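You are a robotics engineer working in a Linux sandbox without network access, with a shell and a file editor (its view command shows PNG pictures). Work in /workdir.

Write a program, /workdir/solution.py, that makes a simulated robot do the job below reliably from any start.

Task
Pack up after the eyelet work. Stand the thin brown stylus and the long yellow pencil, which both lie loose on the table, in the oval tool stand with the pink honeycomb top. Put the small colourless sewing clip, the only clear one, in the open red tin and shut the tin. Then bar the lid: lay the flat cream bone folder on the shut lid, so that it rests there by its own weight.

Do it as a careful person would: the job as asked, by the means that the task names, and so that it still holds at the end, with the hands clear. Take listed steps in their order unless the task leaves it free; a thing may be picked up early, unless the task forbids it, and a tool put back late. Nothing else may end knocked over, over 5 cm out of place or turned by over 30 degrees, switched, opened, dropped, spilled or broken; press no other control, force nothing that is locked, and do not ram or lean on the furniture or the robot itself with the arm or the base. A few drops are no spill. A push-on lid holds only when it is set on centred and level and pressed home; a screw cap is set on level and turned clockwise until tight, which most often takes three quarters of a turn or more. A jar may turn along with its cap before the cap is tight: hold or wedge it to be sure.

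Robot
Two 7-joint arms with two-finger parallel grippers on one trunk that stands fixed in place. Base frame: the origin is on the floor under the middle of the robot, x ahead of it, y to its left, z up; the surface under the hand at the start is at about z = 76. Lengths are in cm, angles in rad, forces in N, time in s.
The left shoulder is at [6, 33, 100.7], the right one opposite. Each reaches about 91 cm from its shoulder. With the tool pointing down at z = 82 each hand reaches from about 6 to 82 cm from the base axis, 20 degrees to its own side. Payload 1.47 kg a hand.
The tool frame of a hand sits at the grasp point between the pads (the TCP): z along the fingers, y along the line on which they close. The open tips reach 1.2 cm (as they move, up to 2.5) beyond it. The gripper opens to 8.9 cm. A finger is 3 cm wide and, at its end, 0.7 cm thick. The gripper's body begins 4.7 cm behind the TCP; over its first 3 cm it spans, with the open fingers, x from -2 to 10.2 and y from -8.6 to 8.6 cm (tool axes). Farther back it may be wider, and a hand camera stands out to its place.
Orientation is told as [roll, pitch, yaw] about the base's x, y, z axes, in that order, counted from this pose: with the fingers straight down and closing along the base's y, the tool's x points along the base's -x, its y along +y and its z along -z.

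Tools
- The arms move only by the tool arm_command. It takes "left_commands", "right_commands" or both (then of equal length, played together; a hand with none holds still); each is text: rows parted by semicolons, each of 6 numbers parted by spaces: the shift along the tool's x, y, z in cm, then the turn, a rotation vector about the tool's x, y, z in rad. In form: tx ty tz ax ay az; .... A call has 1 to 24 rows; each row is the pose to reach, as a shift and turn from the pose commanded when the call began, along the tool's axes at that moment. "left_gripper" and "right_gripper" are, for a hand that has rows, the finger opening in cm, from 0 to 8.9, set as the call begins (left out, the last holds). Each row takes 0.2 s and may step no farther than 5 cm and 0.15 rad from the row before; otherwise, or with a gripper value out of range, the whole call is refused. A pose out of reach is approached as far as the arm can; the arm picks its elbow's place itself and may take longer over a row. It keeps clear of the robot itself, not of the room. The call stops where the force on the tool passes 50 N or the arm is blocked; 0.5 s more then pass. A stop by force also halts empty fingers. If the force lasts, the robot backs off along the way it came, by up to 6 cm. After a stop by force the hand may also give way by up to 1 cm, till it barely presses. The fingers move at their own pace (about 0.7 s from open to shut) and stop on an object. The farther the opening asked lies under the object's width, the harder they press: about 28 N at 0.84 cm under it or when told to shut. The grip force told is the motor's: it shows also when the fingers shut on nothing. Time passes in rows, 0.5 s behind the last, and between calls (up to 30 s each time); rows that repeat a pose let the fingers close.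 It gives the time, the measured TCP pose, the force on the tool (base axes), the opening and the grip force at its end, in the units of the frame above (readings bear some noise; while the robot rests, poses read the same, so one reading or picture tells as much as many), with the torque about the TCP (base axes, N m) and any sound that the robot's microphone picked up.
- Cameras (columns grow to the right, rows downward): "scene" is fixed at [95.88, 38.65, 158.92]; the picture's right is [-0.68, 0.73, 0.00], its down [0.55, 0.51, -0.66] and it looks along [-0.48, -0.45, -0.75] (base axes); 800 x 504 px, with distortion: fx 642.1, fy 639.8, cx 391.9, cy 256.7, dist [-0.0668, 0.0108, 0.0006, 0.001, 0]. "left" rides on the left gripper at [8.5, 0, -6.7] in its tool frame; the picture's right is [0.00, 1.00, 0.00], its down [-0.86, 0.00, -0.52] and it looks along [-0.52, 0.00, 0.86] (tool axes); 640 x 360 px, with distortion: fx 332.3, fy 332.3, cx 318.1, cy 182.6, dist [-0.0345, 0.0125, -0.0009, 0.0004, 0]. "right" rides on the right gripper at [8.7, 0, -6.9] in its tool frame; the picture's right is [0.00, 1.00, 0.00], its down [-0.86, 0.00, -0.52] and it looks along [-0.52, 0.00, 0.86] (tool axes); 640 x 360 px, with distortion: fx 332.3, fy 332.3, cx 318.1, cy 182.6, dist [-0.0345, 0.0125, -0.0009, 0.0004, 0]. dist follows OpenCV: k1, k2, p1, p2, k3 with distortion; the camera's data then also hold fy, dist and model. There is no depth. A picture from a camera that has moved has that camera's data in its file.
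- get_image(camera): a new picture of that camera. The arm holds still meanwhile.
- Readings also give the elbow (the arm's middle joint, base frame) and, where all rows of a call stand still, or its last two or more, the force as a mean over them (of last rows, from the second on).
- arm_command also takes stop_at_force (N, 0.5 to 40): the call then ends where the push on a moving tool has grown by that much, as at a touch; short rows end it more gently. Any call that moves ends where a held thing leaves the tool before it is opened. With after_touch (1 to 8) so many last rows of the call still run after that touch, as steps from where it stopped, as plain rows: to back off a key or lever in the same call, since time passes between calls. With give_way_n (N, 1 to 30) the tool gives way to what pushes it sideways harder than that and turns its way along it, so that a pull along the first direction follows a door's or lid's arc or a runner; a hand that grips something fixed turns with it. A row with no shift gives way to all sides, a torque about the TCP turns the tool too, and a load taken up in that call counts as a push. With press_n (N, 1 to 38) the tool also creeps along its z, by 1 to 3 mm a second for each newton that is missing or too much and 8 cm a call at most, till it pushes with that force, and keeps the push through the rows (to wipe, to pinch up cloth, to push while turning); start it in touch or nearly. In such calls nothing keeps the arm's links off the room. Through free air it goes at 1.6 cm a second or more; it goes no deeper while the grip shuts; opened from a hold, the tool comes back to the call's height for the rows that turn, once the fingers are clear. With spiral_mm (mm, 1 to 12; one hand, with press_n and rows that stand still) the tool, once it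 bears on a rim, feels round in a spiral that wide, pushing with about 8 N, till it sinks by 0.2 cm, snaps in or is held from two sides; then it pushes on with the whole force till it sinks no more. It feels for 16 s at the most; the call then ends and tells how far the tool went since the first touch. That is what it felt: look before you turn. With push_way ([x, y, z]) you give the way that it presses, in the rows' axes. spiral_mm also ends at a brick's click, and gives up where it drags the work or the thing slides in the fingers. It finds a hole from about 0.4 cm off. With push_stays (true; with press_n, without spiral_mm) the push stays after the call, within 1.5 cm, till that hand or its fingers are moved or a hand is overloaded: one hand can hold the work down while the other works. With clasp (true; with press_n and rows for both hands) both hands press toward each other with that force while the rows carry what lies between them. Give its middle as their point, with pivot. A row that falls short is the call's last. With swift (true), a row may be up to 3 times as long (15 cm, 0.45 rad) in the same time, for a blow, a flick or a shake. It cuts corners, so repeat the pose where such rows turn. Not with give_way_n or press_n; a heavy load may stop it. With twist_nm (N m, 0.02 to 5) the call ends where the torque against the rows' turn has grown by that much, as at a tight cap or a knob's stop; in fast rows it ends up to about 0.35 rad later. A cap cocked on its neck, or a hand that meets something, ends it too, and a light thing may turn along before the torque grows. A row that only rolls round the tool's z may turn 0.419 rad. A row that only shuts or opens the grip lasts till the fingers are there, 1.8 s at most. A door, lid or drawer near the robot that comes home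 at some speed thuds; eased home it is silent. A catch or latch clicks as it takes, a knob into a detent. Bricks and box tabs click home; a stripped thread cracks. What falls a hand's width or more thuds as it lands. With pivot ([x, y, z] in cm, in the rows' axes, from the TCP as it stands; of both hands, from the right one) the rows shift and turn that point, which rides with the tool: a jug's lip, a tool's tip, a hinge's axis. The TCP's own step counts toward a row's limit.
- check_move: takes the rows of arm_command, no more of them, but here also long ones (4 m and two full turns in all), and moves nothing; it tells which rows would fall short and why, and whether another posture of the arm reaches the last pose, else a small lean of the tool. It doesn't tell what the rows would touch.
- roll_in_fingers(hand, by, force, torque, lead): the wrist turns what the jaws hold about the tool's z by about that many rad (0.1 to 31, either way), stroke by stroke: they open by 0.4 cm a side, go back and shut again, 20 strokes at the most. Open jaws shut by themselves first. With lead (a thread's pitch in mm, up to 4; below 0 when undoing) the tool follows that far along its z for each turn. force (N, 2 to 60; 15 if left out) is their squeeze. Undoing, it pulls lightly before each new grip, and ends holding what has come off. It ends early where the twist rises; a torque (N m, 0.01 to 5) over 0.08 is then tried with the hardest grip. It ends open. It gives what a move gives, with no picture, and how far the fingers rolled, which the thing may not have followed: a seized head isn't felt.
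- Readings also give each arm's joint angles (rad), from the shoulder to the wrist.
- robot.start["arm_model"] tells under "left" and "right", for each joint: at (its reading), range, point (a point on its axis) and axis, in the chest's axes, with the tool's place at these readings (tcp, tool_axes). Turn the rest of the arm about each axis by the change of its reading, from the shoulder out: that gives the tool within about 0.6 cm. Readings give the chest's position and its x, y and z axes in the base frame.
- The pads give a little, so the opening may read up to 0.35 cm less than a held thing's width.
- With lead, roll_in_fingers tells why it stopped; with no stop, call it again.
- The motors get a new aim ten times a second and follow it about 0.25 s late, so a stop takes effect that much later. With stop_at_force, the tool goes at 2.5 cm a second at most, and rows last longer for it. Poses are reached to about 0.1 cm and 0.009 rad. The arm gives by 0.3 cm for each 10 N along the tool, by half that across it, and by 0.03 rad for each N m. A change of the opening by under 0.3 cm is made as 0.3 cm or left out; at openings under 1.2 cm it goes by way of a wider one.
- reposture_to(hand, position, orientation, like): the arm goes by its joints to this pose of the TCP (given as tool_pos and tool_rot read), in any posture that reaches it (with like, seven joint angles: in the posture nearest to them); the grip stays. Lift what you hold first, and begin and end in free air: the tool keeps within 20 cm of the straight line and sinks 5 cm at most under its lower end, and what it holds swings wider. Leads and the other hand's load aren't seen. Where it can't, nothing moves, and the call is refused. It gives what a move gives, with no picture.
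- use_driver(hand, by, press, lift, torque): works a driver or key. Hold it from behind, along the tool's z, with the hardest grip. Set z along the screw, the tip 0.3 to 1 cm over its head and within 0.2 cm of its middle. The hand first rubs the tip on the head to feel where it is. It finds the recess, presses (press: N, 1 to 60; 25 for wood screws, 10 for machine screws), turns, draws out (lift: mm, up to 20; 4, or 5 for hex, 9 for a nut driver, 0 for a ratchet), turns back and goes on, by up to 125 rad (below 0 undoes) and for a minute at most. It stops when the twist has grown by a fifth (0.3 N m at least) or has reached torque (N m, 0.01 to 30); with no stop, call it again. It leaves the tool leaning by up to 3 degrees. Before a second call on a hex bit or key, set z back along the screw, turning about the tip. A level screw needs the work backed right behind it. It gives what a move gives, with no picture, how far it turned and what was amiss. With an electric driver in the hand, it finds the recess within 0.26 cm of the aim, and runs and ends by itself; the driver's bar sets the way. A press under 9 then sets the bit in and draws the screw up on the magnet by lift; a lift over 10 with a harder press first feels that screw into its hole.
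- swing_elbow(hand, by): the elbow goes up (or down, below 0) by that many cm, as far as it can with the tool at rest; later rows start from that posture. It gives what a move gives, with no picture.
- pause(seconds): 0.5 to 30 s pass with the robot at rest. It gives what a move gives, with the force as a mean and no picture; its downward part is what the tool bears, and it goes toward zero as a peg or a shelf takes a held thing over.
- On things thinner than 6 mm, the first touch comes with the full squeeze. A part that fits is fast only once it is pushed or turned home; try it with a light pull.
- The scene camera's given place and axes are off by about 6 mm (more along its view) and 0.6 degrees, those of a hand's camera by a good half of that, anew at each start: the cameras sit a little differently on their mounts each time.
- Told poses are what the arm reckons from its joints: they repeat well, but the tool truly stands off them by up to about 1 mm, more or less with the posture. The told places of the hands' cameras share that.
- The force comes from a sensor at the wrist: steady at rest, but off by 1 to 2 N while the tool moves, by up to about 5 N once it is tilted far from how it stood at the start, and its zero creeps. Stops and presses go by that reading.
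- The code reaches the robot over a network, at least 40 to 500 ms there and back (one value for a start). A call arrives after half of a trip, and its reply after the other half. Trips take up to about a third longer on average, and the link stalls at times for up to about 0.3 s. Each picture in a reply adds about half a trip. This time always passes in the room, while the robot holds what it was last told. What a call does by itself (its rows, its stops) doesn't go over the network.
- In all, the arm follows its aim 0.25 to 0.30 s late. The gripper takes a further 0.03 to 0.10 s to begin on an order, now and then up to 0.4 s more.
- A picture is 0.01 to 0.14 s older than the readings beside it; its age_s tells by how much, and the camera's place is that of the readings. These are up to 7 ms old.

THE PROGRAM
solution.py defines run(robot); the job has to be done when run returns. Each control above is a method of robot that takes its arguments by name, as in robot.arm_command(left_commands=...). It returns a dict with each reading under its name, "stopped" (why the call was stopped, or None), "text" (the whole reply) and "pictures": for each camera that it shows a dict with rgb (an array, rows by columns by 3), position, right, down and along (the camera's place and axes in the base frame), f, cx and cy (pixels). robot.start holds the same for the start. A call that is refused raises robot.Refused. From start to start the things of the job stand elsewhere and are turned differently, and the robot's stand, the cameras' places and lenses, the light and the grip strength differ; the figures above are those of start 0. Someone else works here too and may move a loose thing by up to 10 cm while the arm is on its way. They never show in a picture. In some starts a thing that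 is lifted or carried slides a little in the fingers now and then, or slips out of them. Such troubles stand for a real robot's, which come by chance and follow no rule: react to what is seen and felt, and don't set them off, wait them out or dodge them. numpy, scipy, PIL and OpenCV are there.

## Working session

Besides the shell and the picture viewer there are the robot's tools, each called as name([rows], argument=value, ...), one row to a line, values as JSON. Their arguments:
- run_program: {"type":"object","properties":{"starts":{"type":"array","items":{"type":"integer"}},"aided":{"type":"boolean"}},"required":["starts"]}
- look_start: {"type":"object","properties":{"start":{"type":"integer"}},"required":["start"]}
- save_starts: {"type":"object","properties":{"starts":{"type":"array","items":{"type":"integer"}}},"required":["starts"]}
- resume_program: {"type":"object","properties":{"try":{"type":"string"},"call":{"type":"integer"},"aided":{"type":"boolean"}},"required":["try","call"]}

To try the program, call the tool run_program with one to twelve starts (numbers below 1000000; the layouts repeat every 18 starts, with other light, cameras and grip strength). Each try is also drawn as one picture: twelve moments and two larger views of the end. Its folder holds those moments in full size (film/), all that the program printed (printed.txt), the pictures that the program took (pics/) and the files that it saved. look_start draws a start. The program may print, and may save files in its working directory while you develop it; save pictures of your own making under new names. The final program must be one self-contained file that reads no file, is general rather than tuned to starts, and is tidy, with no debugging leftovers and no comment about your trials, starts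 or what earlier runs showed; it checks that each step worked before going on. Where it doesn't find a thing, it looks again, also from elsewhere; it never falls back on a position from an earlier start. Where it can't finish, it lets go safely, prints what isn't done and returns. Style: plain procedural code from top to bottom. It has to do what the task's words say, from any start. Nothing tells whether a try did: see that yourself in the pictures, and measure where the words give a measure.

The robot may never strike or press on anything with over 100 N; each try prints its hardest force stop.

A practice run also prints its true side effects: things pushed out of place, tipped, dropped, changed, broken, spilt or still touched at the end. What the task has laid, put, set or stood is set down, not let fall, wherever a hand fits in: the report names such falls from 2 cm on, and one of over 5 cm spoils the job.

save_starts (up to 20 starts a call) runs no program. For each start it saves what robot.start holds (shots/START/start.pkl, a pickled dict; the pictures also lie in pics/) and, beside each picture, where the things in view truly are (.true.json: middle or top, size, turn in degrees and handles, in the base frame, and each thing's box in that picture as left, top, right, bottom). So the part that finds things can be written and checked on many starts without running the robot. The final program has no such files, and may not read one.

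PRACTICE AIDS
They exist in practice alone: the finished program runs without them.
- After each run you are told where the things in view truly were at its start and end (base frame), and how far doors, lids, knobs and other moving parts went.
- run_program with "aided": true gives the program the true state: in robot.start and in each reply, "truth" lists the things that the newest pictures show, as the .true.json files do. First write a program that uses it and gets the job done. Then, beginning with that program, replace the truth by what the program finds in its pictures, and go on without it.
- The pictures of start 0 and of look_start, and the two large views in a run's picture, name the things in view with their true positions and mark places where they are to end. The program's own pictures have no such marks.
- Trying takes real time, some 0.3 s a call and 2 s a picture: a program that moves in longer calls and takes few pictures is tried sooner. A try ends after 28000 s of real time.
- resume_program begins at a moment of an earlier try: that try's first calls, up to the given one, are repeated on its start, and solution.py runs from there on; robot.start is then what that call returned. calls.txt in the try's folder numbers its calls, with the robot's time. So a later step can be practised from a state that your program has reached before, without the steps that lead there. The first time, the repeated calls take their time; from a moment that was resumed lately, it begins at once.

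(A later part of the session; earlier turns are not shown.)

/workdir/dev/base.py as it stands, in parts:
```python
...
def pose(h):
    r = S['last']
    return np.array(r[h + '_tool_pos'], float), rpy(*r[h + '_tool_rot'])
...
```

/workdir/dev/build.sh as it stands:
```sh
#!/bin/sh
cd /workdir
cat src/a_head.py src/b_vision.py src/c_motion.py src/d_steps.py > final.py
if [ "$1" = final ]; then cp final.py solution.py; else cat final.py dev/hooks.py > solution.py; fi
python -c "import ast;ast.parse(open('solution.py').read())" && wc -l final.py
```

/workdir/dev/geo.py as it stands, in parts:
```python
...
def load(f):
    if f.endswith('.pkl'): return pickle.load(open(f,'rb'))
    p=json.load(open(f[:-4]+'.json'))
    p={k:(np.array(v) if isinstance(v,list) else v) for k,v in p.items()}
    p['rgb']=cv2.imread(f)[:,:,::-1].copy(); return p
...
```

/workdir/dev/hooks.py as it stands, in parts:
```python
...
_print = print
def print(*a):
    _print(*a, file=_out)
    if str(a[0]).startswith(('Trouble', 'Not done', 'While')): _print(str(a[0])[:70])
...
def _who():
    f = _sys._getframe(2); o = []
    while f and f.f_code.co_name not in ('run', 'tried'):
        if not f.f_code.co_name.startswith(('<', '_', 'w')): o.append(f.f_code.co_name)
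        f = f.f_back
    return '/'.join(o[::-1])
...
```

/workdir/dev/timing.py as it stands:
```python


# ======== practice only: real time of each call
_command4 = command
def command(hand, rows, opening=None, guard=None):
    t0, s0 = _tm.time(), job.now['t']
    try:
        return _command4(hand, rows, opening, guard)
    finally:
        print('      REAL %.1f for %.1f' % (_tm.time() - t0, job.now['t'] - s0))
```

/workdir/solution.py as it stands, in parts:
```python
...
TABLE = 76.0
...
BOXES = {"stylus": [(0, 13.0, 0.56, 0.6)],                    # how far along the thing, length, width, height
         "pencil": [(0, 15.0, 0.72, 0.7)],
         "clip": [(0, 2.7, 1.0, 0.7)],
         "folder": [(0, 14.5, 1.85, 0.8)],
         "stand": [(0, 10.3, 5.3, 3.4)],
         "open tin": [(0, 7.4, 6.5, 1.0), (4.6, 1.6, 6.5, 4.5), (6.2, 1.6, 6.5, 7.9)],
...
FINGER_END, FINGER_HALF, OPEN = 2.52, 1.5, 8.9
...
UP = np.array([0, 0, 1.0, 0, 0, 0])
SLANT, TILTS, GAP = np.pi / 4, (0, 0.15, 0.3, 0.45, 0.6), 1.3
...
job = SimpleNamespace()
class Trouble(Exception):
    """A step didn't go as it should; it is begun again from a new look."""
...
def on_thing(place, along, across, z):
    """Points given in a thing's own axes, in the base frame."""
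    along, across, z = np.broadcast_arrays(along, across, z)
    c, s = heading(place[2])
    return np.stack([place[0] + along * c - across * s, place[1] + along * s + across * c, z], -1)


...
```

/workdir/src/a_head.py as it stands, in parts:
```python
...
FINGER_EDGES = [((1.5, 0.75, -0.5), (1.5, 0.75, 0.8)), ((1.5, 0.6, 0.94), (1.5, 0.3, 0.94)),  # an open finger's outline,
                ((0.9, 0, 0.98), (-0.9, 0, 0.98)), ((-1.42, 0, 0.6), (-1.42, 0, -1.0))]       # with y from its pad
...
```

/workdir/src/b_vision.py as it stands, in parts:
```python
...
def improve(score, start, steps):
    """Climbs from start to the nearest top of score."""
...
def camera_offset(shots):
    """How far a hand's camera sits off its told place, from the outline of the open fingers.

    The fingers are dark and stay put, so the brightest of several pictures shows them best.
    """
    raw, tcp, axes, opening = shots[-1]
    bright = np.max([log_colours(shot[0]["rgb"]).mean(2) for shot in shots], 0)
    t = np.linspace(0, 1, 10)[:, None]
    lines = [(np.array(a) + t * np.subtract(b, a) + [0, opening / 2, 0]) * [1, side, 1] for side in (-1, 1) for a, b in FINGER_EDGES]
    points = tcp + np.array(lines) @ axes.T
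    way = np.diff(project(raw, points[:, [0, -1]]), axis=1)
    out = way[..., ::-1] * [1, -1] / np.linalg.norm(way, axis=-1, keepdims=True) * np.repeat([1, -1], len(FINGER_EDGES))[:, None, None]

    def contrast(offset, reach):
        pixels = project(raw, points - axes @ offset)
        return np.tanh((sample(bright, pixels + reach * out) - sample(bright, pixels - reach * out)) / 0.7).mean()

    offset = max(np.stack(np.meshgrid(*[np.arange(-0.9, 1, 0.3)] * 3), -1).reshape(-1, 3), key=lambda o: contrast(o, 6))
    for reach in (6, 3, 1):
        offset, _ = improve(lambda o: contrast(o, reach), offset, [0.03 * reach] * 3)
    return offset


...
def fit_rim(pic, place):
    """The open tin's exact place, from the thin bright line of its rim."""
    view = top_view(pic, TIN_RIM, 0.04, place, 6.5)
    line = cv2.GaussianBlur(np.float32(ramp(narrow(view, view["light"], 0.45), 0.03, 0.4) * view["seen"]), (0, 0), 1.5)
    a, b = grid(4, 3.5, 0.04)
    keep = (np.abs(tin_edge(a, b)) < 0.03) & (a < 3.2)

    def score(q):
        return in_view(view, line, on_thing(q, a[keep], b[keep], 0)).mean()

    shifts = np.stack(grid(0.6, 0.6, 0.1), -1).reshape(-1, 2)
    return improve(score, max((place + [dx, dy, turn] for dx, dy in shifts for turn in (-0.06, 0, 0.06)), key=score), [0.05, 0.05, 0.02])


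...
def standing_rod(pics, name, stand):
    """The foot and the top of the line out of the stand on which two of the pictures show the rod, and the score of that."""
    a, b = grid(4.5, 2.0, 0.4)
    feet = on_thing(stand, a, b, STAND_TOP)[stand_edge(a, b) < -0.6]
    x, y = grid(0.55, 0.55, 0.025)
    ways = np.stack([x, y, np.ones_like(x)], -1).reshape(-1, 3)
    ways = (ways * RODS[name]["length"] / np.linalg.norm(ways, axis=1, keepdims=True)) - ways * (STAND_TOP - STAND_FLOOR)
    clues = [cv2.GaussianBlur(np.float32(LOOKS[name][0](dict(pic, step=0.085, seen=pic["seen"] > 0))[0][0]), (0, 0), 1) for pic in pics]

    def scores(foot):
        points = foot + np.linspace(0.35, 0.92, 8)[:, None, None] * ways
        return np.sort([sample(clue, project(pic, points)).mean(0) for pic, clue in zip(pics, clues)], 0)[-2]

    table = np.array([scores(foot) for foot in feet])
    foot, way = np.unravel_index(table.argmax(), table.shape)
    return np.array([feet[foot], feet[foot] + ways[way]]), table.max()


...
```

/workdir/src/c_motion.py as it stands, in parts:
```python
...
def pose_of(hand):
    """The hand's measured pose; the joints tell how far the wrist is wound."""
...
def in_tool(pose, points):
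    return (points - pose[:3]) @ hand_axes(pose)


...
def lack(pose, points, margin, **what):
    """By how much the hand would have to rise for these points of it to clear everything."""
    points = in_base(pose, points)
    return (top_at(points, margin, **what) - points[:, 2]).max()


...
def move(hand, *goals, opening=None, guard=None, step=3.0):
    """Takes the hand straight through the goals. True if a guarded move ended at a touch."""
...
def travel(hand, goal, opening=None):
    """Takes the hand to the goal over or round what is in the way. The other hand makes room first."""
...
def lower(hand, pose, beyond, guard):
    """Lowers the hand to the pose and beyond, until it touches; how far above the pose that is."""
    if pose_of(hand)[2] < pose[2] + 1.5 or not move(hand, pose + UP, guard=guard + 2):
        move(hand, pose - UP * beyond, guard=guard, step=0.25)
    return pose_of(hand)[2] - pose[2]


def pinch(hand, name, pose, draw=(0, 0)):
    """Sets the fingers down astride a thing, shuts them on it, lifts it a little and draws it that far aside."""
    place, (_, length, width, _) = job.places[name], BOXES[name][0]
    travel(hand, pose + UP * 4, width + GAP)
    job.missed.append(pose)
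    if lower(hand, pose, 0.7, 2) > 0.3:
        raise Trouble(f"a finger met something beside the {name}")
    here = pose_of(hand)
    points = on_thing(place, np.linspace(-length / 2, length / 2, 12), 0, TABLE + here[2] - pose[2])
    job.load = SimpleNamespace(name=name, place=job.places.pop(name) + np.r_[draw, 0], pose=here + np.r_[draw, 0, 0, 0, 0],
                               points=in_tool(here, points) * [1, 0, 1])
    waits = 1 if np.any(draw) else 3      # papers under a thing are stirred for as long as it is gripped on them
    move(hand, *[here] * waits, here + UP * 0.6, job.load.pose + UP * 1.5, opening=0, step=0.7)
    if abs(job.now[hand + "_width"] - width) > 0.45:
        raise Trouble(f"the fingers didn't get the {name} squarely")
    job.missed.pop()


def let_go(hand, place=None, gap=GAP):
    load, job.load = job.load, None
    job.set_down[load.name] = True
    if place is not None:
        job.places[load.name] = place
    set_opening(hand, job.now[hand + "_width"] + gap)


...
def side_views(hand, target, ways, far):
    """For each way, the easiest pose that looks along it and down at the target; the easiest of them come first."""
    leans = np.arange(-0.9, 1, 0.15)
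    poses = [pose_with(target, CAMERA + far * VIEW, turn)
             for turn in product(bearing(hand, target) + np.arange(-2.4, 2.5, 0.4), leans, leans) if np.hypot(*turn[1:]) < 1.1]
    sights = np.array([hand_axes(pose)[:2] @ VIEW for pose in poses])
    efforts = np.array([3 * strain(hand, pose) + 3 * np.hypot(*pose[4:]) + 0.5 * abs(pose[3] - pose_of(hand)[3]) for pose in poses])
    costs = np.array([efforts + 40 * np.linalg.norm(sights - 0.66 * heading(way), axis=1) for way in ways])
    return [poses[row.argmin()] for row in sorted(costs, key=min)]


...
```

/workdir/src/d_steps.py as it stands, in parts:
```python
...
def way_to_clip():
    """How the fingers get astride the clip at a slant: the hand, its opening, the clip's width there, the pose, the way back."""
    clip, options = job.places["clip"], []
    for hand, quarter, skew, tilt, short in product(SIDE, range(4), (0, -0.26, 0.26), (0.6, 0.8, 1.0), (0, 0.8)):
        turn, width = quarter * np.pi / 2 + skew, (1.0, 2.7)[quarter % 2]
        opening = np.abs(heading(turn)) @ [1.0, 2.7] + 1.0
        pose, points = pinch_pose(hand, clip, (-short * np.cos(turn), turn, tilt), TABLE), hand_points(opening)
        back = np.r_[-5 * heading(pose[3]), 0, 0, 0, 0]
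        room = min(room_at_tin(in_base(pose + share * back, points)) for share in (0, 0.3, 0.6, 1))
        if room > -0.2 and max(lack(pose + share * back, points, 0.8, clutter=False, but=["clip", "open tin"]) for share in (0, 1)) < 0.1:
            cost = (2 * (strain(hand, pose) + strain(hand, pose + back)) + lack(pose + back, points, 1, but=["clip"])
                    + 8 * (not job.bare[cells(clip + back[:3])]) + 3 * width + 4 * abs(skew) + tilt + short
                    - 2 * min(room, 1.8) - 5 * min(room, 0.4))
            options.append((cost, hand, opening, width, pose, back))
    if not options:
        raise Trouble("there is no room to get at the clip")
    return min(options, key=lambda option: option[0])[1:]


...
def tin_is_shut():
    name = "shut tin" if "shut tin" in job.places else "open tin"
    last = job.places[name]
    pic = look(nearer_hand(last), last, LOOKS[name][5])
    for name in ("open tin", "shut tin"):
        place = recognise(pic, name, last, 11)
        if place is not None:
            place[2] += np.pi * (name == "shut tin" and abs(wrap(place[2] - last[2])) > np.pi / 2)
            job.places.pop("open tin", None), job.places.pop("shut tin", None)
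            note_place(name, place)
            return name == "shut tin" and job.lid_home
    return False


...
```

resume_program(try="050_start44", call=180)

```text
start 44: the program ran to its end; ended at 401 s after 25 calls; force stops 0; side effects: none; picture: runs/054_start44/film.png
truly, at the start (base frame, cm): pencil middle [32.5, -21.8, 76.4], turned -90.0 degrees; tool stand middle [50.0, -8.0, 77.7], turned -90.0 degrees; embossing stylus middle [31.0, -0.9, 76.3], turned -90.0 degrees; sewing clip middle [46.0, 22.0, 76.3], turned -90.0 degrees; eyelet tin middle [45.0, 10.0, 76.5], turned -90.0 degrees; tin lid middle [45.0, 15.4, 80.4], turned to 115.0 degrees (shut 0.0, open 115.0); bone folder middle [68.6, -16.1, 76.5], turned -174.0 degrees; pear card middle [67.5, -21.8, 77.6], turned 23.0 degrees; eyelet middle [45.3, 7.8, 76.3], turned -53.0 degrees; clip jaw middle [46.0, 21.8, 76.6], turned to -0.0 degrees (shut 0.0, open 32.0); eyelet middle [45.0, 12.2, 76.3], turned -53.0 degrees; eyelet middle [43.8, 10.0, 76.3], turned -53.0 degrees; eyelet middle [45.7, 8.9, 76.3], turned -53.0 degrees; eyelet middle [45.9, 11.1, 76.3], turned -53.0 degrees; offcut card middle [67.9, -27.1, 76.0], turned 19.0 degrees; glue bottle middle [70.1, 1.4, 78.2], turned 146.0 degrees
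truly, at the end (base frame, cm): pencil middle [50.0, -10.8, 83.9], turned 173.0 degrees; tool stand middle [50.0, -8.0, 77.7], turned -90.0 degrees; embossing stylus middle [49.1, -5.4, 82.8], turned -177.0 degrees; eyelet tin middle [44.9, 9.9, 76.5], turned -90.0 degrees; tin lid middle [44.9, 9.9, 77.2], turned to 1.1 degrees (shut 0.0, open 115.0); bone folder middle [45.2, 10.1, 77.6], turned -135.0 degrees; plain gift tag middle [58.3, 36.5, 76.0], turned 121.0 degrees; rubber stamp middle [60.0, -56.0, 79.2], turned -80.0 degrees; offcut card middle [67.9, -27.1, 76.0], turned 19.0 degrees; pear card middle [67.5, -21.8, 77.6], turned 22.0 degrees; ruler middle [71.6, -32.1, 76.2], turned -33.0 degrees
truly, parts that move: tin lid turns from 0 (shut) to 115 (open) degrees: 115 at the start, 0.2 to 115 on the way, 1.1 at the end; clip jaw turns from 0 (shut) to 32 (open) degrees: -0 at the start, -0 to -0 on the way, -0 at the end; clip jaw turns from 0 (shut) to 32 (open) degrees: 2 at the start, 2 to 2 on the way, 2 at the end; booklet cover turns from 0 (shut) to 178 (open) degrees: -0 at the start, -0 to -0 on the way, -0 at the end; tag end turns from 0 (shut) to 80 (open) degrees: -0 at the start, -0 to -0 on the way, -0 at the end; clip jaw turns from 0 (shut) to 32 (open) degrees: 2.1 at the start, 2.1 to 2.1 on the way, 2.1 at the end; pliers handle turns from 0 (shut) to 8 (open) degrees: -0 at the start, -0 to -0 on the way, -0 at the end
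```

```bash
cd /workdir && cp dev/final_v1_24of24.py solution.py; grep -E 'REAL|command' runs/054_start44/log.txt | paste - - | sed 's/lay_folder\///; s/\/move\/command//' | cut -c1-200
```

```text
   356.9 find/close_look/look/travel/park/travel l 9 [34.92 38.01 99.89  0.   -0.   -0.01] w 8.88 F [0.3, 0.1, 0.3]    	      REAL 2.9 for 2.6
   359.7 find/close_look/look/travel r 11 [ 64.37 -17.23  96.65   0.26   0.57   0.15] w 8.88 F [0.3, -0.3, 0.9]    	      REAL 3.0 for 2.8
   361.9 find/close_look/look/travel r 2 [ 64.38 -17.32  92.45   0.26   0.57   0.15] w 8.88 F [0.1, -0.1, 0.7]    	      REAL 2.4 for 2.2
   364.1 pinch/travel r 1 [ 64.37 -17.31  93.18   0.26   0.57   0.15] w 8.88 F [0.1, -0.3, 0.5]    	      REAL 2.0 for 2.2
   365.3 pinch/travel r 3 [ 64.31 -16.66  93.1    0.11   0.45   0.05] w 3.15 F [0.2, -0.5, 0.6]    	      REAL 1.3 for 1.2
   369.8 pinch/travel r 4 [ 64.27 -16.45  83.14   0.11   0.45   0.05] w 3.15 F [0.1, -0.2, 0.5]    	      REAL 5.2 for 4.5
   371.6 pinch/lower r 2 [ 64.33 -16.55  80.06   0.1    0.45   0.04] w 3.15 F [0.2, -0.1, 0.4]    	      REAL 2.1 for 1.8
   373.5 pinch/lower r 7 [ 64.3  -16.51  79.06   0.1    0.45   0.04] w 3.15 F [-0.2, -0.3, 1.1] stopped in row   	      REAL 7.5 for 1.9
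   376.1 pinch r 8 [ 60.31 -16.93  80.53   0.1    0.45   0.04] w 1.85 F [0.1, -0.3, 0.4]    	      REAL 16.3 for 2.6
   378.2 follow/travel r 6 [ 60.35 -17.01  89.53   0.1    0.45   0.04] w 1.85 F [0.2, -0.3, 0.2]    	      REAL 3.4 for 2.1
   381.6 follow/travel r 14 [42.19  7.1  89.56  0.78  0.31  0.32] w 1.85 F [0.6, -0.3, 0.4]    	      REAL 5.8 for 3.4
   384.9 follow/travel r 3 [42.13  7.03 82.48  0.79  0.32  0.32] w 1.85 F [0.3, -0.3, 0.3]    	      REAL 5.2 for 3.3
   386.6 travel r 2 [42.15  7.04 82.07  0.78  0.32  0.31] w 1.85 F [0.3, -0.3, 0.2]    	      REAL 2.3 for 1.7
   387.5 lower r 1 [42.02  6.92 81.04  0.79  0.31  0.32] w 1.85 F [0.3, -0.3, 0.3]    	      REAL 1.6 for 0.9
   389.4 lower r 7 [42.13  7.04 80.13  0.79  0.32  0.32] w 1.85 F [0.2, -0.4, 1.8] stopped in row   	      REAL 3.5 for 1.9
   390.4 let_go/set_opening/command r 1 [42.03  6.99 80.13  0.79  0.32  0.32] w 3.19 F [0.4, -0.4, 0.6]    	      REAL 1.6 for 1.0
   392.2 folder_on_lid/look/travel r 6 [42.01  6.97 96.11  0.79  0.32  0.32] w 3.19 F [0.2, -0.5, 0.5]    	      REAL 2.1 for 1.8
   393.5 folder_on_lid/look/travel r 1 [43.19  7.75 96.19  0.83  0.34  0.37] w 8.88 F [0.3, -0.4, 0.4]    	      REAL 1.4 for 1.3
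   395.8 folder_on_lid/look/travel r 2 [43.01  7.8  91.85  0.83  0.33  0.36] w 8.88 F [0.3, -0.3, 0.7]    	      REAL 5.8 for 2.3
   397.8 park/travel r 3 [43.1   7.86 98.69  0.83  0.33  0.37] w 8.88 F [0.9, 0.0, 1.1]    	      REAL 2.0 for 2.0
   401.1 park/travel r 14 [ 35.11 -38.11 100.05   0.    -0.01   0.  ] w 8.88 F [0.4, -0.2, 0.3]    	      REAL 3.9 for 3.3
```

```bash
cd /workdir && python - <<'E'
import glob,re,numpy as np
rows=[]
for f in sorted(glob.glob('runs/0[345]*/log.txt')):
    L=open(f).read().split('\n')
    for i,l in enumerate(L):
        if 'lay_folder/pinch/lower' in l and i+1<len(L) and L[i+1].strip().startswith('lower'):
            m=re.search(r' ([lr]) (\d+) \[([^\]]*)\] w \S+ F \[([^\]]*)\]',l)
            p=np.array(m.group(3).split(),float); F=np.array(m.group(4).split(','),float)
            rows.append((m.group(1),p,float(L[i+1].split()[1]),F[2],f[5:17]))
            break
for h in 'lr':
    r=[x for x in rows if x[0]==h and np.hypot(*x[1][4:])>0.4]
    v=np.array([x[2] for x in r]); print(h,len(r),v.mean().round(3),v.std().round(3),np.percentile(v,[0,5,25,50,75,95,100]))
    import collections
    d=collections.defaultdict(list)
    for x in r: d[(round(x[1][0]/5)*5,round((x[1][1]+1.5)/5)*5)].append(x[2])
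    for k in sorted(d): print('  ',k,np.round(d[k],2))
E
python - <<'E'
import json,glob
f=sorted(glob.glob('/workdir/shots/0/pics/*.true.json')+glob.glob('/workdir/shots/0/*.true.json'))
for g in f:
    for t in json.load(open(g)) if isinstance(json.load(open(g)),list) else json.load(open(g))['things']:
        if 'folder' in t['name'] or 'mat' in t['name']: print(t)
E
```

```text
l 13 -0.055 0.039 [-0.15  -0.114 -0.08  -0.04  -0.02  -0.01  -0.01 ]
   (65, -10) [-0.02 -0.02 -0.04 -0.03 -0.09 -0.04 -0.07 -0.06 -0.15]
   (70, -5) [-0.01 -0.09 -0.01 -0.08]
r 63 -0.034 0.046 [-0.17  -0.107 -0.055 -0.04  -0.02   0.05   0.1  ]
   (65, -25) [-0.03 -0.05 -0.06 -0.05 -0.08 -0.04 -0.03 -0.03  0.05 -0.01 -0.  ]
   (65, -15) [-0.11 -0.06 -0.05 -0.06]
   (70, -20) [-0.05 -0.06 -0.07 -0.05]
   (70, -15) [-0.03 -0.04  0.05 -0.03 -0.02 -0.04 -0.05 -0.01 -0.05 -0.03]
   (70, -10) [-0.05 -0.11 -0.06 -0.01]
   (75, -25) [-0.03 -0.06 -0.06 -0.03 -0.05 -0.05]
   (75, -15) [-0.03 -0.04 -0.01 -0.12]
   (75, -5) [-0.06 -0.17 -0.08 -0.04]
   (80, -25) [ 0.09 -0.05  0.05 -0.02 -0.   -0.02 -0.03 -0.    0.1  -0.  ]
   (80, -10) [-0.03  0.03 -0.07  0.08 -0.05 -0.05]
{'name': 'bone folder', 'centre': [78.6, -16.1, 76.5], 'size': [14.5, 1.8, 0.6], 'yaw': -174.0, 'tilt': 0, 'foot_top_z': [76.2, 76.8], 'box': [63, 284, 108, 340]}
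{'name': 'bone folder', 'centre': [78.6, -16.1, 76.5], 'size': [14.5, 1.8, 0.6], 'yaw': -174.0, 'tilt': 0, 'foot_top_z': [76.2, 76.8], 'box': [271, 279, 292, 332]}
{'name': 'bone folder', 'centre': [78.6, -16.1, 76.5], 'size': [14.5, 1.8, 0.6], 'yaw': -174.0, 'tilt': 0, 'foot_top_z': [76.2, 76.8], 'box': [161, 341, 238, 410]}
```

```bash
cd /workdir && rm -rf src_v2 && cp -r src src_v2 && python - <<'E'
import re
p='src/c_motion.py'; s=open(p).read()
old=s[s.index('def pinch(hand'):s.index('def let_go')]
new='''def pinch(hand, name, pose, draw=(0, 0)):
    """Sets the fingers down astride a thing, shuts them on it, lifts it a little and draws it that far aside.

    A thing that is to be drawn off papers is taken briskly and without a touch of the ground, so as not to stir them.
    """
    place, (_, length, width, _) = job.places[name], BOXES[name][0]
    beyond, waits = (-0.15, 1) if np.any(draw) else (0.7, 3)
    travel(hand, pose + UP * 4, width + GAP)
    job.missed.append(pose)
    if lower(hand, pose, beyond, 2) > 0.3:
        raise Trouble(f"a finger met something beside the {name}")
    here = pose_of(hand)
    points = on_thing(place, np.linspace(-length / 2, length / 2, 12), 0, TABLE + here[2] - pose[2])
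    job.load = SimpleNamespace(name=name, place=job.places.pop(name) + np.r_[draw, 0], pose=here + np.r_[draw, 0, 0, 0, 0],
                               points=in_tool(here, points) * [1, 0, 1])
    move(hand, *[here] * waits, here + UP * 0.6, job.load.pose + UP * 1.5, opening=0, step=0.7)
    if abs(job.now[hand + "_width"] - width) > 0.45:
        raise Trouble(f"the fingers didn't get the {name} squarely")
    job.missed.pop()


'''
open(p,'w').write(s.replace(old,new))
E
cat > dev/pile.py <<'E'


# ======== practice only: what has moved in the pile
_run0 = run
_recognise0 = recognise
_P = {}
_picture0 = picture
def picture(hand):
    pic = _picture0(hand)
    if 'lay_folder/find' in _who() and 'pose' not in _P:
        _P.update(pose=pose_of(hand), hand=hand, truth=job.robot.get_image(camera=hand).get('truth'))
    return pic
def run(robot):
    _run0(robot)
    travel(_P['hand'], _P['pose'], OPEN)
    after = job.robot.get_image(camera=_P['hand']).get('truth')
    total = 0
    for t in _P['truth']:
        same = [u for u in after if u['name'] == t['name']]
        if same and t['name'] != 'bone folder':
            u = min(same, key=lambda u: np.linalg.norm(np.subtract(u['centre'], t['centre'])))
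            d = np.linalg.norm(np.subtract(u['centre'], t['centre'])); a = abs((u.get('yaw') or 0) - (t.get('yaw') or 0))
            if d > 0 or a > 0: print('PILE', t['name'], round(d, 2), a); total += d
    _print('pile total', round(total, 2), 'of', len(_P['truth']))
E
dev/build.sh && python dev/mkresume.py 'runs/050_start44/p31*' 2 >> solution.py && cat dev/timing.py dev/pile.py >> solution.py
```

```text
1305 final.py
```

resume_program(try="050_start44", call=180, aided=true)

```text
start 44: the program ran to its end; ended at 674 s after 168 calls; force stops 0; side effects: none; picture: runs/055_start44/film.png
truly, at the start (base frame, cm): pencil middle [32.5, -21.8, 76.4], turned -90.0 degrees; tool stand middle [50.0, -8.0, 77.7], turned -90.0 degrees; embossing stylus middle [31.0, -0.9, 76.3], turned -90.0 degrees; sewing clip middle [46.0, 22.0, 76.3], turned -90.0 degrees; eyelet tin middle [45.0, 10.0, 76.5], turned -90.0 degrees; tin lid middle [45.0, 15.4, 80.4], turned to 115.0 degrees (shut 0.0, open 115.0); bone folder middle [68.6, -16.1, 76.5], turned -174.0 degrees; pear card middle [67.5, -21.8, 77.6], turned 23.0 degrees; eyelet middle [45.3, 7.8, 76.3], turned -53.0 degrees; clip jaw middle [46.0, 21.8, 76.6], turned to -0.0 degrees (shut 0.0, open 32.0); eyelet middle [45.0, 12.2, 76.3], turned -53.0 degrees; eyelet middle [43.8, 10.0, 76.3], turned -53.0 degrees; eyelet middle [45.7, 8.9, 76.3], turned -53.0 degrees; eyelet middle [45.9, 11.1, 76.3], turned -53.0 degrees; offcut card middle [67.9, -27.1, 76.0], turned 19.0 degrees; glue bottle middle [70.1, 1.4, 78.2], turned 146.0 degrees
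truly, at the end (base frame, cm): pencil middle [50.0, -10.8, 83.9], turned 173.0 degrees; tool stand middle [50.0, -8.0, 77.7], turned -90.0 degrees; embossing stylus middle [49.1, -5.4, 82.8], turned -177.0 degrees; eyelet tin middle [44.9, 9.9, 76.5], turned -90.0 degrees; tin lid middle [44.9, 9.9, 77.2], turned to 1.2 degrees (shut 0.0, open 115.0); bone folder middle [69.7, -17.5, 76.6], turned -170.0 degrees; pear card middle [67.4, -22.2, 77.6], turned 19.0 degrees; offcut card middle [67.9, -27.1, 76.0], turned 19.0 degrees; punch pliers middle [76.3, -24.8, 77.6], turned 22.0 degrees; offcut card middle [77.7, -12.4, 76.8], turned 154.0 degrees; offcut card middle [77.9, -12.7, 76.7], turned 153.0 degrees; luggage tag middle [77.5, -22.8, 76.3], turned 178.0 degrees; offcut card middle [79.6, -15.7, 76.7], turned -172.0 degrees; luggage tag middle [78.6, -23.5, 76.5], turned 159.0 degrees; luggage tag middle [76.9, -27.2, 76.4], turned -179.0 degrees; pliers handle middle [76.5, -29.2, 77.5], turned to -0.0 degrees (shut 0.0, open 8.0)
truly, parts that move: tin lid turns from 0 (shut) to 115 (open) degrees: 115 at the start, 1.2 to 115 on the way, 1.2 at the end; clip jaw turns from 0 (shut) to 32 (open) degrees: -0 at the start, -0 to -0 on the way, -0 at the end; clip jaw turns from 0 (shut) to 32 (open) degrees: 2 at the start, 2 to 2 on the way, 2 at the end; booklet cover turns from 0 (shut) to 178 (open) degrees: -0 at the start, -0 to -0 on the way, -0 at the end; tag end turns from 0 (shut) to 80 (open) degrees: -0 at the start, -0 to -0 on the way, -0 at the end; clip jaw turns from 0 (shut) to 32 (open) degrees: 2.1 at the start, 2.1 to 2.1 on the way, 2.1 at the end; pliers handle turns from 0 (shut) to 8 (open) degrees: -0 at the start, -0 to -0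 on the way, -0 at the end
Trouble: the fingers have lost the folder
Trouble: the fingers have lost the folder
Trouble: the fingers have lost the folder
Trouble: the fingers have lost the folder
Trouble: the fingers have lost the folder
Trouble: the fingers have lost the folder
Trouble: the fingers have lost the folder
Trouble: a finger met something beside the folder
Trouble: a finger met something beside the folder
Trouble: a finger met something beside the folder
Not done: lay the folder on the lid
pile total 2.14 of 16
```

```bash
cd /workdir && grep -E 'REAL|command' runs/055_start44/log.txt | paste - - | sed 's/lay_folder\///; s/\/move\/command//' | cut -c1-200 | sed -n 6,12p; grep -E 'PILE|lower -?[0-9]' runs/055_start44/log.txt
```

```text
   369.6 pinch/travel r 4 [ 64.43 -16.5   83.13   0.11   0.45   0.05] w 3.15 F [0.1, -0.2, 0.6]    	      REAL 5.1 for 4.6
   371.4 pinch/lower r 2 [ 64.56 -16.61  80.03   0.11   0.45   0.05] w 3.15 F [0.1, -0.2, 0.8]    	      REAL 2.1 for 1.8
   372.7 pinch/lower r 4 [ 64.55 -16.57  79.34   0.11   0.44   0.04] w 3.15 F [0.3, -0.5, 0.4]    	      REAL 1.6 for 1.3
   375.1 pinch r 8 [ 60.53 -17.08  80.84   0.11   0.45   0.04] w 0.0 F [0.1, -0.4, 0.6]    	      REAL 9.2 for 2.4
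   376.9 folder_on_lid/look/travel r 6 [ 60.54 -17.04  98.25   0.11   0.44   0.04] w 0.0 F [0.1, -0.1, 0.5]    	      REAL 2.8 for 1.8
   379.5 folder_on_lid/look/travel r 9 [43.18  7.87 98.29  0.83  0.34  0.37] w 8.88 F [0.5, -0.2, 0.6]    	      REAL 3.0 for 2.6
   382.6 folder_on_lid/look/travel r 3 [43.24  7.82 91.91  0.83  0.34  0.36] w 8.88 F [0.2, -0.2, 0.7]    	      REAL 3.4 for 3.1
     lower 0.22
     lower 0.1
     lower 0.19
     lower 0.15
     lower 0.22
     lower 0.29
     lower 0.27
     lower 0.38
     lower 0.33
     lower 0.38
PILE pear card 0.41 4.0
PILE punch pliers 0.14 0.0
PILE offcut card 0.45 0.0
PILE luggage tag 0.1 0.0
PILE offcut card 0.36 0.0
PILE offcut card 0.22 0.0
PILE luggage tag 0.14 0.0
PILE pliers handle 0.17 0
PILE luggage tag 0.14 0.0
```

```bash
cd /workdir && cp src_v2/*.py src/ && dev/build.sh final && cmp solution.py dev/final_v2.py && echo "solution.py = v2 (the file of run 053)"; grep -E 'lay_folder/pinch/(lower|move)|Trouble|MOVED bone' runs/055_start44/log.txt | cut -c1-190 | head -40
```

```text
1302 final.py
solution.py = v2 (the file of run 053)
   371.4 lay_folder/pinch/lower/move/command r 2 [ 64.56 -16.61  80.03   0.11   0.45   0.05] w 3.15 F [0.1, -0.2, 0.8]    
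   372.7 lay_folder/pinch/lower/move/command r 4 [ 64.55 -16.57  79.34   0.11   0.44   0.04] w 3.15 F [0.3, -0.5, 0.4]    
   375.1 lay_folder/pinch/move/command r 8 [ 60.53 -17.08  80.84   0.11   0.45   0.04] w 0.0 F [0.1, -0.4, 0.6]    
Trouble: the fingers have lost the folder
   406.8 lay_folder/pinch/lower/move/command r 2 [ 64.37 -16.62  80.07   0.1    0.45   0.04] w 3.15 F [0.0, -0.4, 0.5]    
   408.2 lay_folder/pinch/lower/move/command r 4 [ 64.32 -16.51  79.22   0.1    0.45   0.04] w 3.15 F [0.1, -0.3, 0.5]    
   410.8 lay_folder/pinch/move/command r 8 [ 60.35 -16.99  80.77   0.1    0.45   0.05] w 0.0 F [0.1, -0.4, 0.4]    
Trouble: the fingers have lost the folder
   439.9 lay_folder/pinch/lower/move/command r 1 [ 63.65 -17.2   80.2    0.14   0.6    0.08] w 3.15 F [0.0, -0.6, 0.6]    
   441.3 lay_folder/pinch/lower/move/command r 4 [ 63.59 -17.29  79.32   0.14   0.59   0.09] w 3.15 F [0.2, -0.4, 0.6]    
   442.9 lay_folder/pinch/move/command r 8 [ 62.38 -17.5   80.18   0.14   0.59   0.09] w 0.0 F [0.1, -0.4, 0.7] stopped in row   
Trouble: the fingers have lost the folder
   472.5 lay_folder/pinch/lower/move/command r 1 [ 65.28 -16.9   80.14   0.1    0.45   0.05] w 3.15 F [-0.1, -0.3, 0.5]    
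   473.9 lay_folder/pinch/lower/move/command r 4 [ 65.48 -16.89  79.27   0.1    0.45   0.04] w 3.15 F [-0.1, -0.2, 0.7]    
   476.4 lay_folder/pinch/move/command r 8 [ 61.45 -17.44  80.75   0.1    0.45   0.04] w 0.0 F [0.0, -0.8, 0.4]    
Trouble: the fingers have lost the folder
   507.9 lay_folder/pinch/lower/move/command r 1 [ 65.62 -17.34  80.17   0.15   0.45   0.07] w 3.15 F [-0.3, -0.5, 0.4]    
   509.6 lay_folder/pinch/lower/move/command r 4 [ 65.62 -17.44  79.34   0.16   0.44   0.07] w 3.15 F [0.0, -0.3, 1.3] stopped in row   
   512.2 lay_folder/pinch/move/command r 8 [ 61.62 -18.14  80.84   0.16   0.44   0.07] w 0.0 F [-0.5, -0.5, 0.1]    
Trouble: the fingers have lost the folder
   542.0 lay_folder/pinch/lower/move/command r 1 [ 65.21 -18.26  80.2    0.22   0.59   0.13] w 3.15 F [-0.5, -0.4, 0.4]    
   543.5 lay_folder/pinch/lower/move/command r 4 [ 65.17 -18.21  79.42   0.21   0.58   0.13] w 3.15 F [-0.5, -0.5, 0.8] stopped in row   
   545.3 lay_folder/pinch/move/command r 8 [ 64.12 -18.51  80.19   0.21   0.58   0.13] w 0.0 F [-0.4, -0.4, 0.4] stopped in row   
Trouble: the fingers have lost the folder
   572.5 lay_folder/pinch/lower/move/command r 2 [ 65.94 -17.78  80.05   0.22   0.43   0.1 ] w 3.15 F [-0.5, -0.5, 0.5]    
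   574.1 lay_folder/pinch/lower/move/command r 4 [ 65.92 -17.91  79.39   0.22   0.44   0.1 ] w 3.15 F [-0.7, -0.6, 1.1] stopped in row   
   575.7 lay_folder/pinch/move/command r 8 [ 64.76 -18.17  80.23   0.22   0.44   0.1 ] w 0.0 F [-0.5, -0.6, 0.2] stopped in row   
Trouble: the fingers have lost the folder
   603.3 lay_folder/pinch/lower/move/command r 1 [ 65.93 -18.05  80.09   0.16   0.44   0.08] w 3.15 F [-0.6, -0.5, 0.4]    
   605.0 lay_folder/pinch/lower/move/command r 4 [ 65.97 -18.08  79.5    0.17   0.44   0.07] w 3.15 F [-0.8, -0.4, 1.2] stopped in row   
Trouble: a finger met something beside the folder
   628.7 lay_folder/pinch/lower/move/command r 2 [ 65.13 -18.3   80.08   0.17   0.59   0.1 ] w 3.15 F [-0.9, -0.5, 0.4]    
   630.5 lay_folder/pinch/lower/move/command r 4 [ 65.14 -18.18  79.46   0.17   0.59   0.1 ] w 3.15 F [-0.6, -0.7, 1.2] stopped in row   
Trouble: a finger met something beside the folder
   653.8 lay_folder/pinch/lower/move/command r 1 [ 65.59 -18.16  80.2    0.17   0.59   0.11] w 3.15 F [-1.0, -0.6, 0.7]    
   655.4 lay_folder/pinch/lower/move/command r 4 [ 65.63 -18.12  79.51   0.17   0.59   0.1 ] w 3.15 F [-0.9, -0.7, 1.3] stopped in row   
Trouble: a finger met something beside the folder
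```

```bash
cd /workdir && python dev/sheet.py 053
```

```text
(no output)
```

View /tmp/v.png

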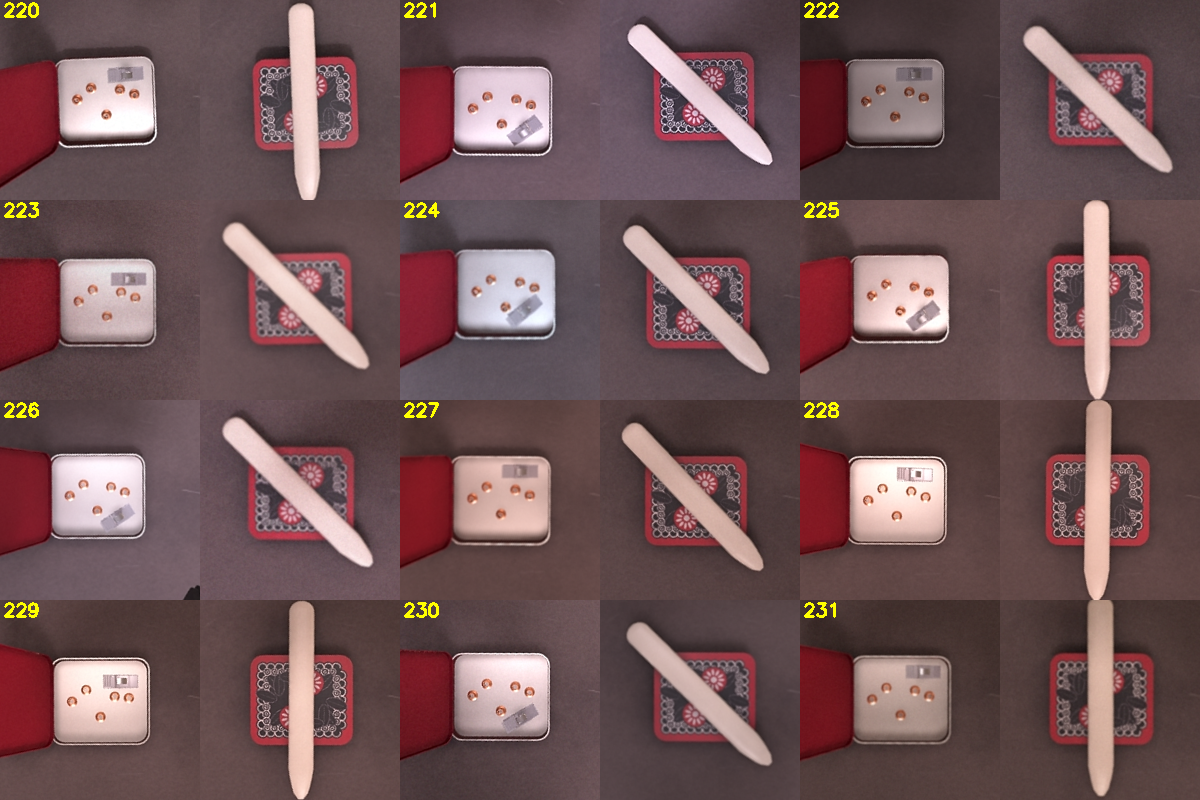

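```bash
cd /workdir && python - <<'E'
import ast,re,collections
s=open('solution.py').read(); t=ast.parse(s)
names=collections.Counter(n.id for n in ast.walk(t) if isinstance(n,ast.Name) and isinstance(n.ctx,ast.Load))
top=[n.name for n in t.body if isinstance(n,(ast.FunctionDef,ast.ClassDef))]+[x.id for n in t.body if isinstance(n,ast.Assign) for g in n.targets for x in ast.walk(g) if isinstance(x,ast.Name)]+[a.asname or a.name for n in t.body if isinstance(n,(ast.Import,ast.ImportFrom)) for a in n.names]
print('unused top level:',[n for n in top if not names[n]])
for f in [n for n in ast.walk(t) if isinstance(n,ast.FunctionDef)]:
    ld={n.id for n in ast.walk(f) if isinstance(n,ast.Name) and isinstance(n.ctx,ast.Load)}
    st={n.id for n in ast.walk(f) if isinstance(n,ast.Name) and isinstance(n.ctx,ast.Store)}|{a.arg for a in f.args.args}
    if st-ld-{'_'}: print('unused in',f.name,st-ld-{'_'})
for i,l in enumerate(s.split('\n'),1):
    if len(l)>130: print(i,len(l),l.strip()[:110])
print('file/truth use:',re.findall(r'open\(|truth|pickle|imread|imwrite|np\.load',s))
print('blank runs:',[s[:m.start()].count('\n')+1 for m in re.finditer(r'\n{4,}',s)])
E
grep -n '#' solution.py | grep -v '^\S*# ---' | sed 's/^\([0-9]*\):.*# /\1 /'
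```

```text
unused top level: ['run']
170 133 lines = [(np.array(a) + t * np.subtract(b, a) + [0, opening / 2, 0]) * [1, side, 1] for side in (-1, 1) for a,
173 135 out = way[..., ::-1] * [1, -1] / np.linalg.norm(way, axis=-1, keepdims=True) * np.repeat([1, -1], len(FINGER_E
388 137 return improve(score, max((place + [dx, dy, turn] for dx, dy in shifts for turn in (-0.06, 0, 0.06)), key=scor
425 136 clues = [cv2.GaussianBlur(np.float32(LOOKS[name][0](dict(pic, step=0.085, seen=pic["seen"] > 0))[0][0]), (0, 0
800 132 efforts = np.array([3 * strain(hand, pose) + 3 * np.hypot(*pose[4:]) + 0.5 * abs(pose[3] - pose_of(hand)[3]) f
1098 138 if room > -0.2 and max(lack(pose + share * back, points, 0.8, clutter=False, but=["clip", "open tin"]) for sha
file/truth use: []
blank runs: [50]
15 The table and the things
17 the part of the room that is searched and mapped
20 the whole diamond holes, in the stand's axes
22 play: towards a hole's corner
24 how far along the thing, length, width, height
32 The robot
36 in the tool's axes
37 a line of sight that clears the fingers
39 an open finger's outline,
40 with y from its pad
220 Each look is a list of (clue, zone, weight): the mean of a clue (0 to 1) over a zone in the thing's axes.
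301 name: look, height of what is seen, half size, angles to try, least score in a close look, distance for that
394 the lid's shadow lowers the score
530 a tilted pad bears a little ahead of its corner
712 papers under a thing are stirred for as long as it is gripped on them
880 A rod is laid so that the hand can take it at a slant, with its point ahead of the fingers.
881 Half a turn of the wrist then sets it upright, with the point in the camera's view.
1114 shut farther, they would shoot off a clip that they hold badly
1184 if a second press goes no farther, the lid bears on what lies in the tin
```

```bash
cd /workdir && python - <<'E'
def sub(p,*pairs):
    s=open(p).read()
    for a,b in pairs:
        assert s.count(a)==1,(p,a)
        s=s.replace(a,b)
    open(p,'w').write(s)
s=open('src/a_head.py').read(); open('src/a_head.py','w').write(s.rstrip('\n')+'\n\n\n')
s=open('src/b_vision.py').read(); open('src/b_vision.py','w').write(s.lstrip('\n'))
sub('src/b_vision.py',
 ('* [1, side, 1] for side in (-1, 1) for a, b in FINGER_EDGES]','* [1, side, 1]\n             for side in (-1, 1) for a, b in FINGER_EDGES]'),
 ('    out = way[..., ::-1] * [1, -1] / np.linalg.norm(way, axis=-1, keepdims=True) * np.repeat([1, -1], len(FINGER_EDGES))[:, None, None]\n',
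  '    out = way[..., ::-1] * [1, -1] / np.linalg.norm(way, axis=-1, keepdims=True)\n    out *= np.repeat([1, -1], len(FINGER_EDGES))[:, None, None]\n'),
 ('    return improve(score, max((place + [dx, dy, turn] for dx, dy in shifts for turn in (-0.06, 0, 0.06)), key=score), [0.05, 0.05, 0.02])\n',
  '    start = max((place + [dx, dy, turn] for dx, dy in shifts for turn in (-0.06, 0, 0.06)), key=score)\n    return improve(score, start, [0.05, 0.05, 0.02])\n'),
 ('[0][0]), (0, 0), 1) for pic in pics]','[0][0]), (0, 0), 1)\n             for pic in pics]'))
sub('src/c_motion.py',('0.5 * abs(pose[3] - pose_of(hand)[3]) for pose in poses])','0.5 * abs(pose[3] - pose_of(hand)[3])\n                        for pose in poses])'))
sub('src/d_steps.py',
 ('        if room > -0.2 and max(lack(pose + share * back, points, 0.8, clutter=False, but=["clip", "open tin"]) for share in (0, 1)) < 0.1:\n',
  '        crowding = (lack(pose + share * back, points, 0.8, clutter=False, but=["clip", "open tin"]) for share in (0, 1))\n        if room > -0.2 and max(crowding) < 0.1:\n'),
 ('            job.places.pop("open tin", None), job.places.pop("shut tin", None)\n','            job.places.pop("open tin", None)\n            job.places.pop("shut tin", None)\n'))
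E
dev/build.sh final && diff dev/final_v2.py solution.py | grep -c '^[<>]'; sed -n 46,56p solution.py; cp solution.py dev/final_v2b.py; python -c "import solution; print('imports')"; rm -rf __pycache__
```

```text
1308 final.py
22
job = SimpleNamespace()


class Trouble(Exception):
    """A step didn't go as it should; it is begun again from a new look."""


# ---------------------------------------------------------------- geometry

def heading(angle):
    return np.array([np.cos(angle), np.sin(angle)])
imports
```

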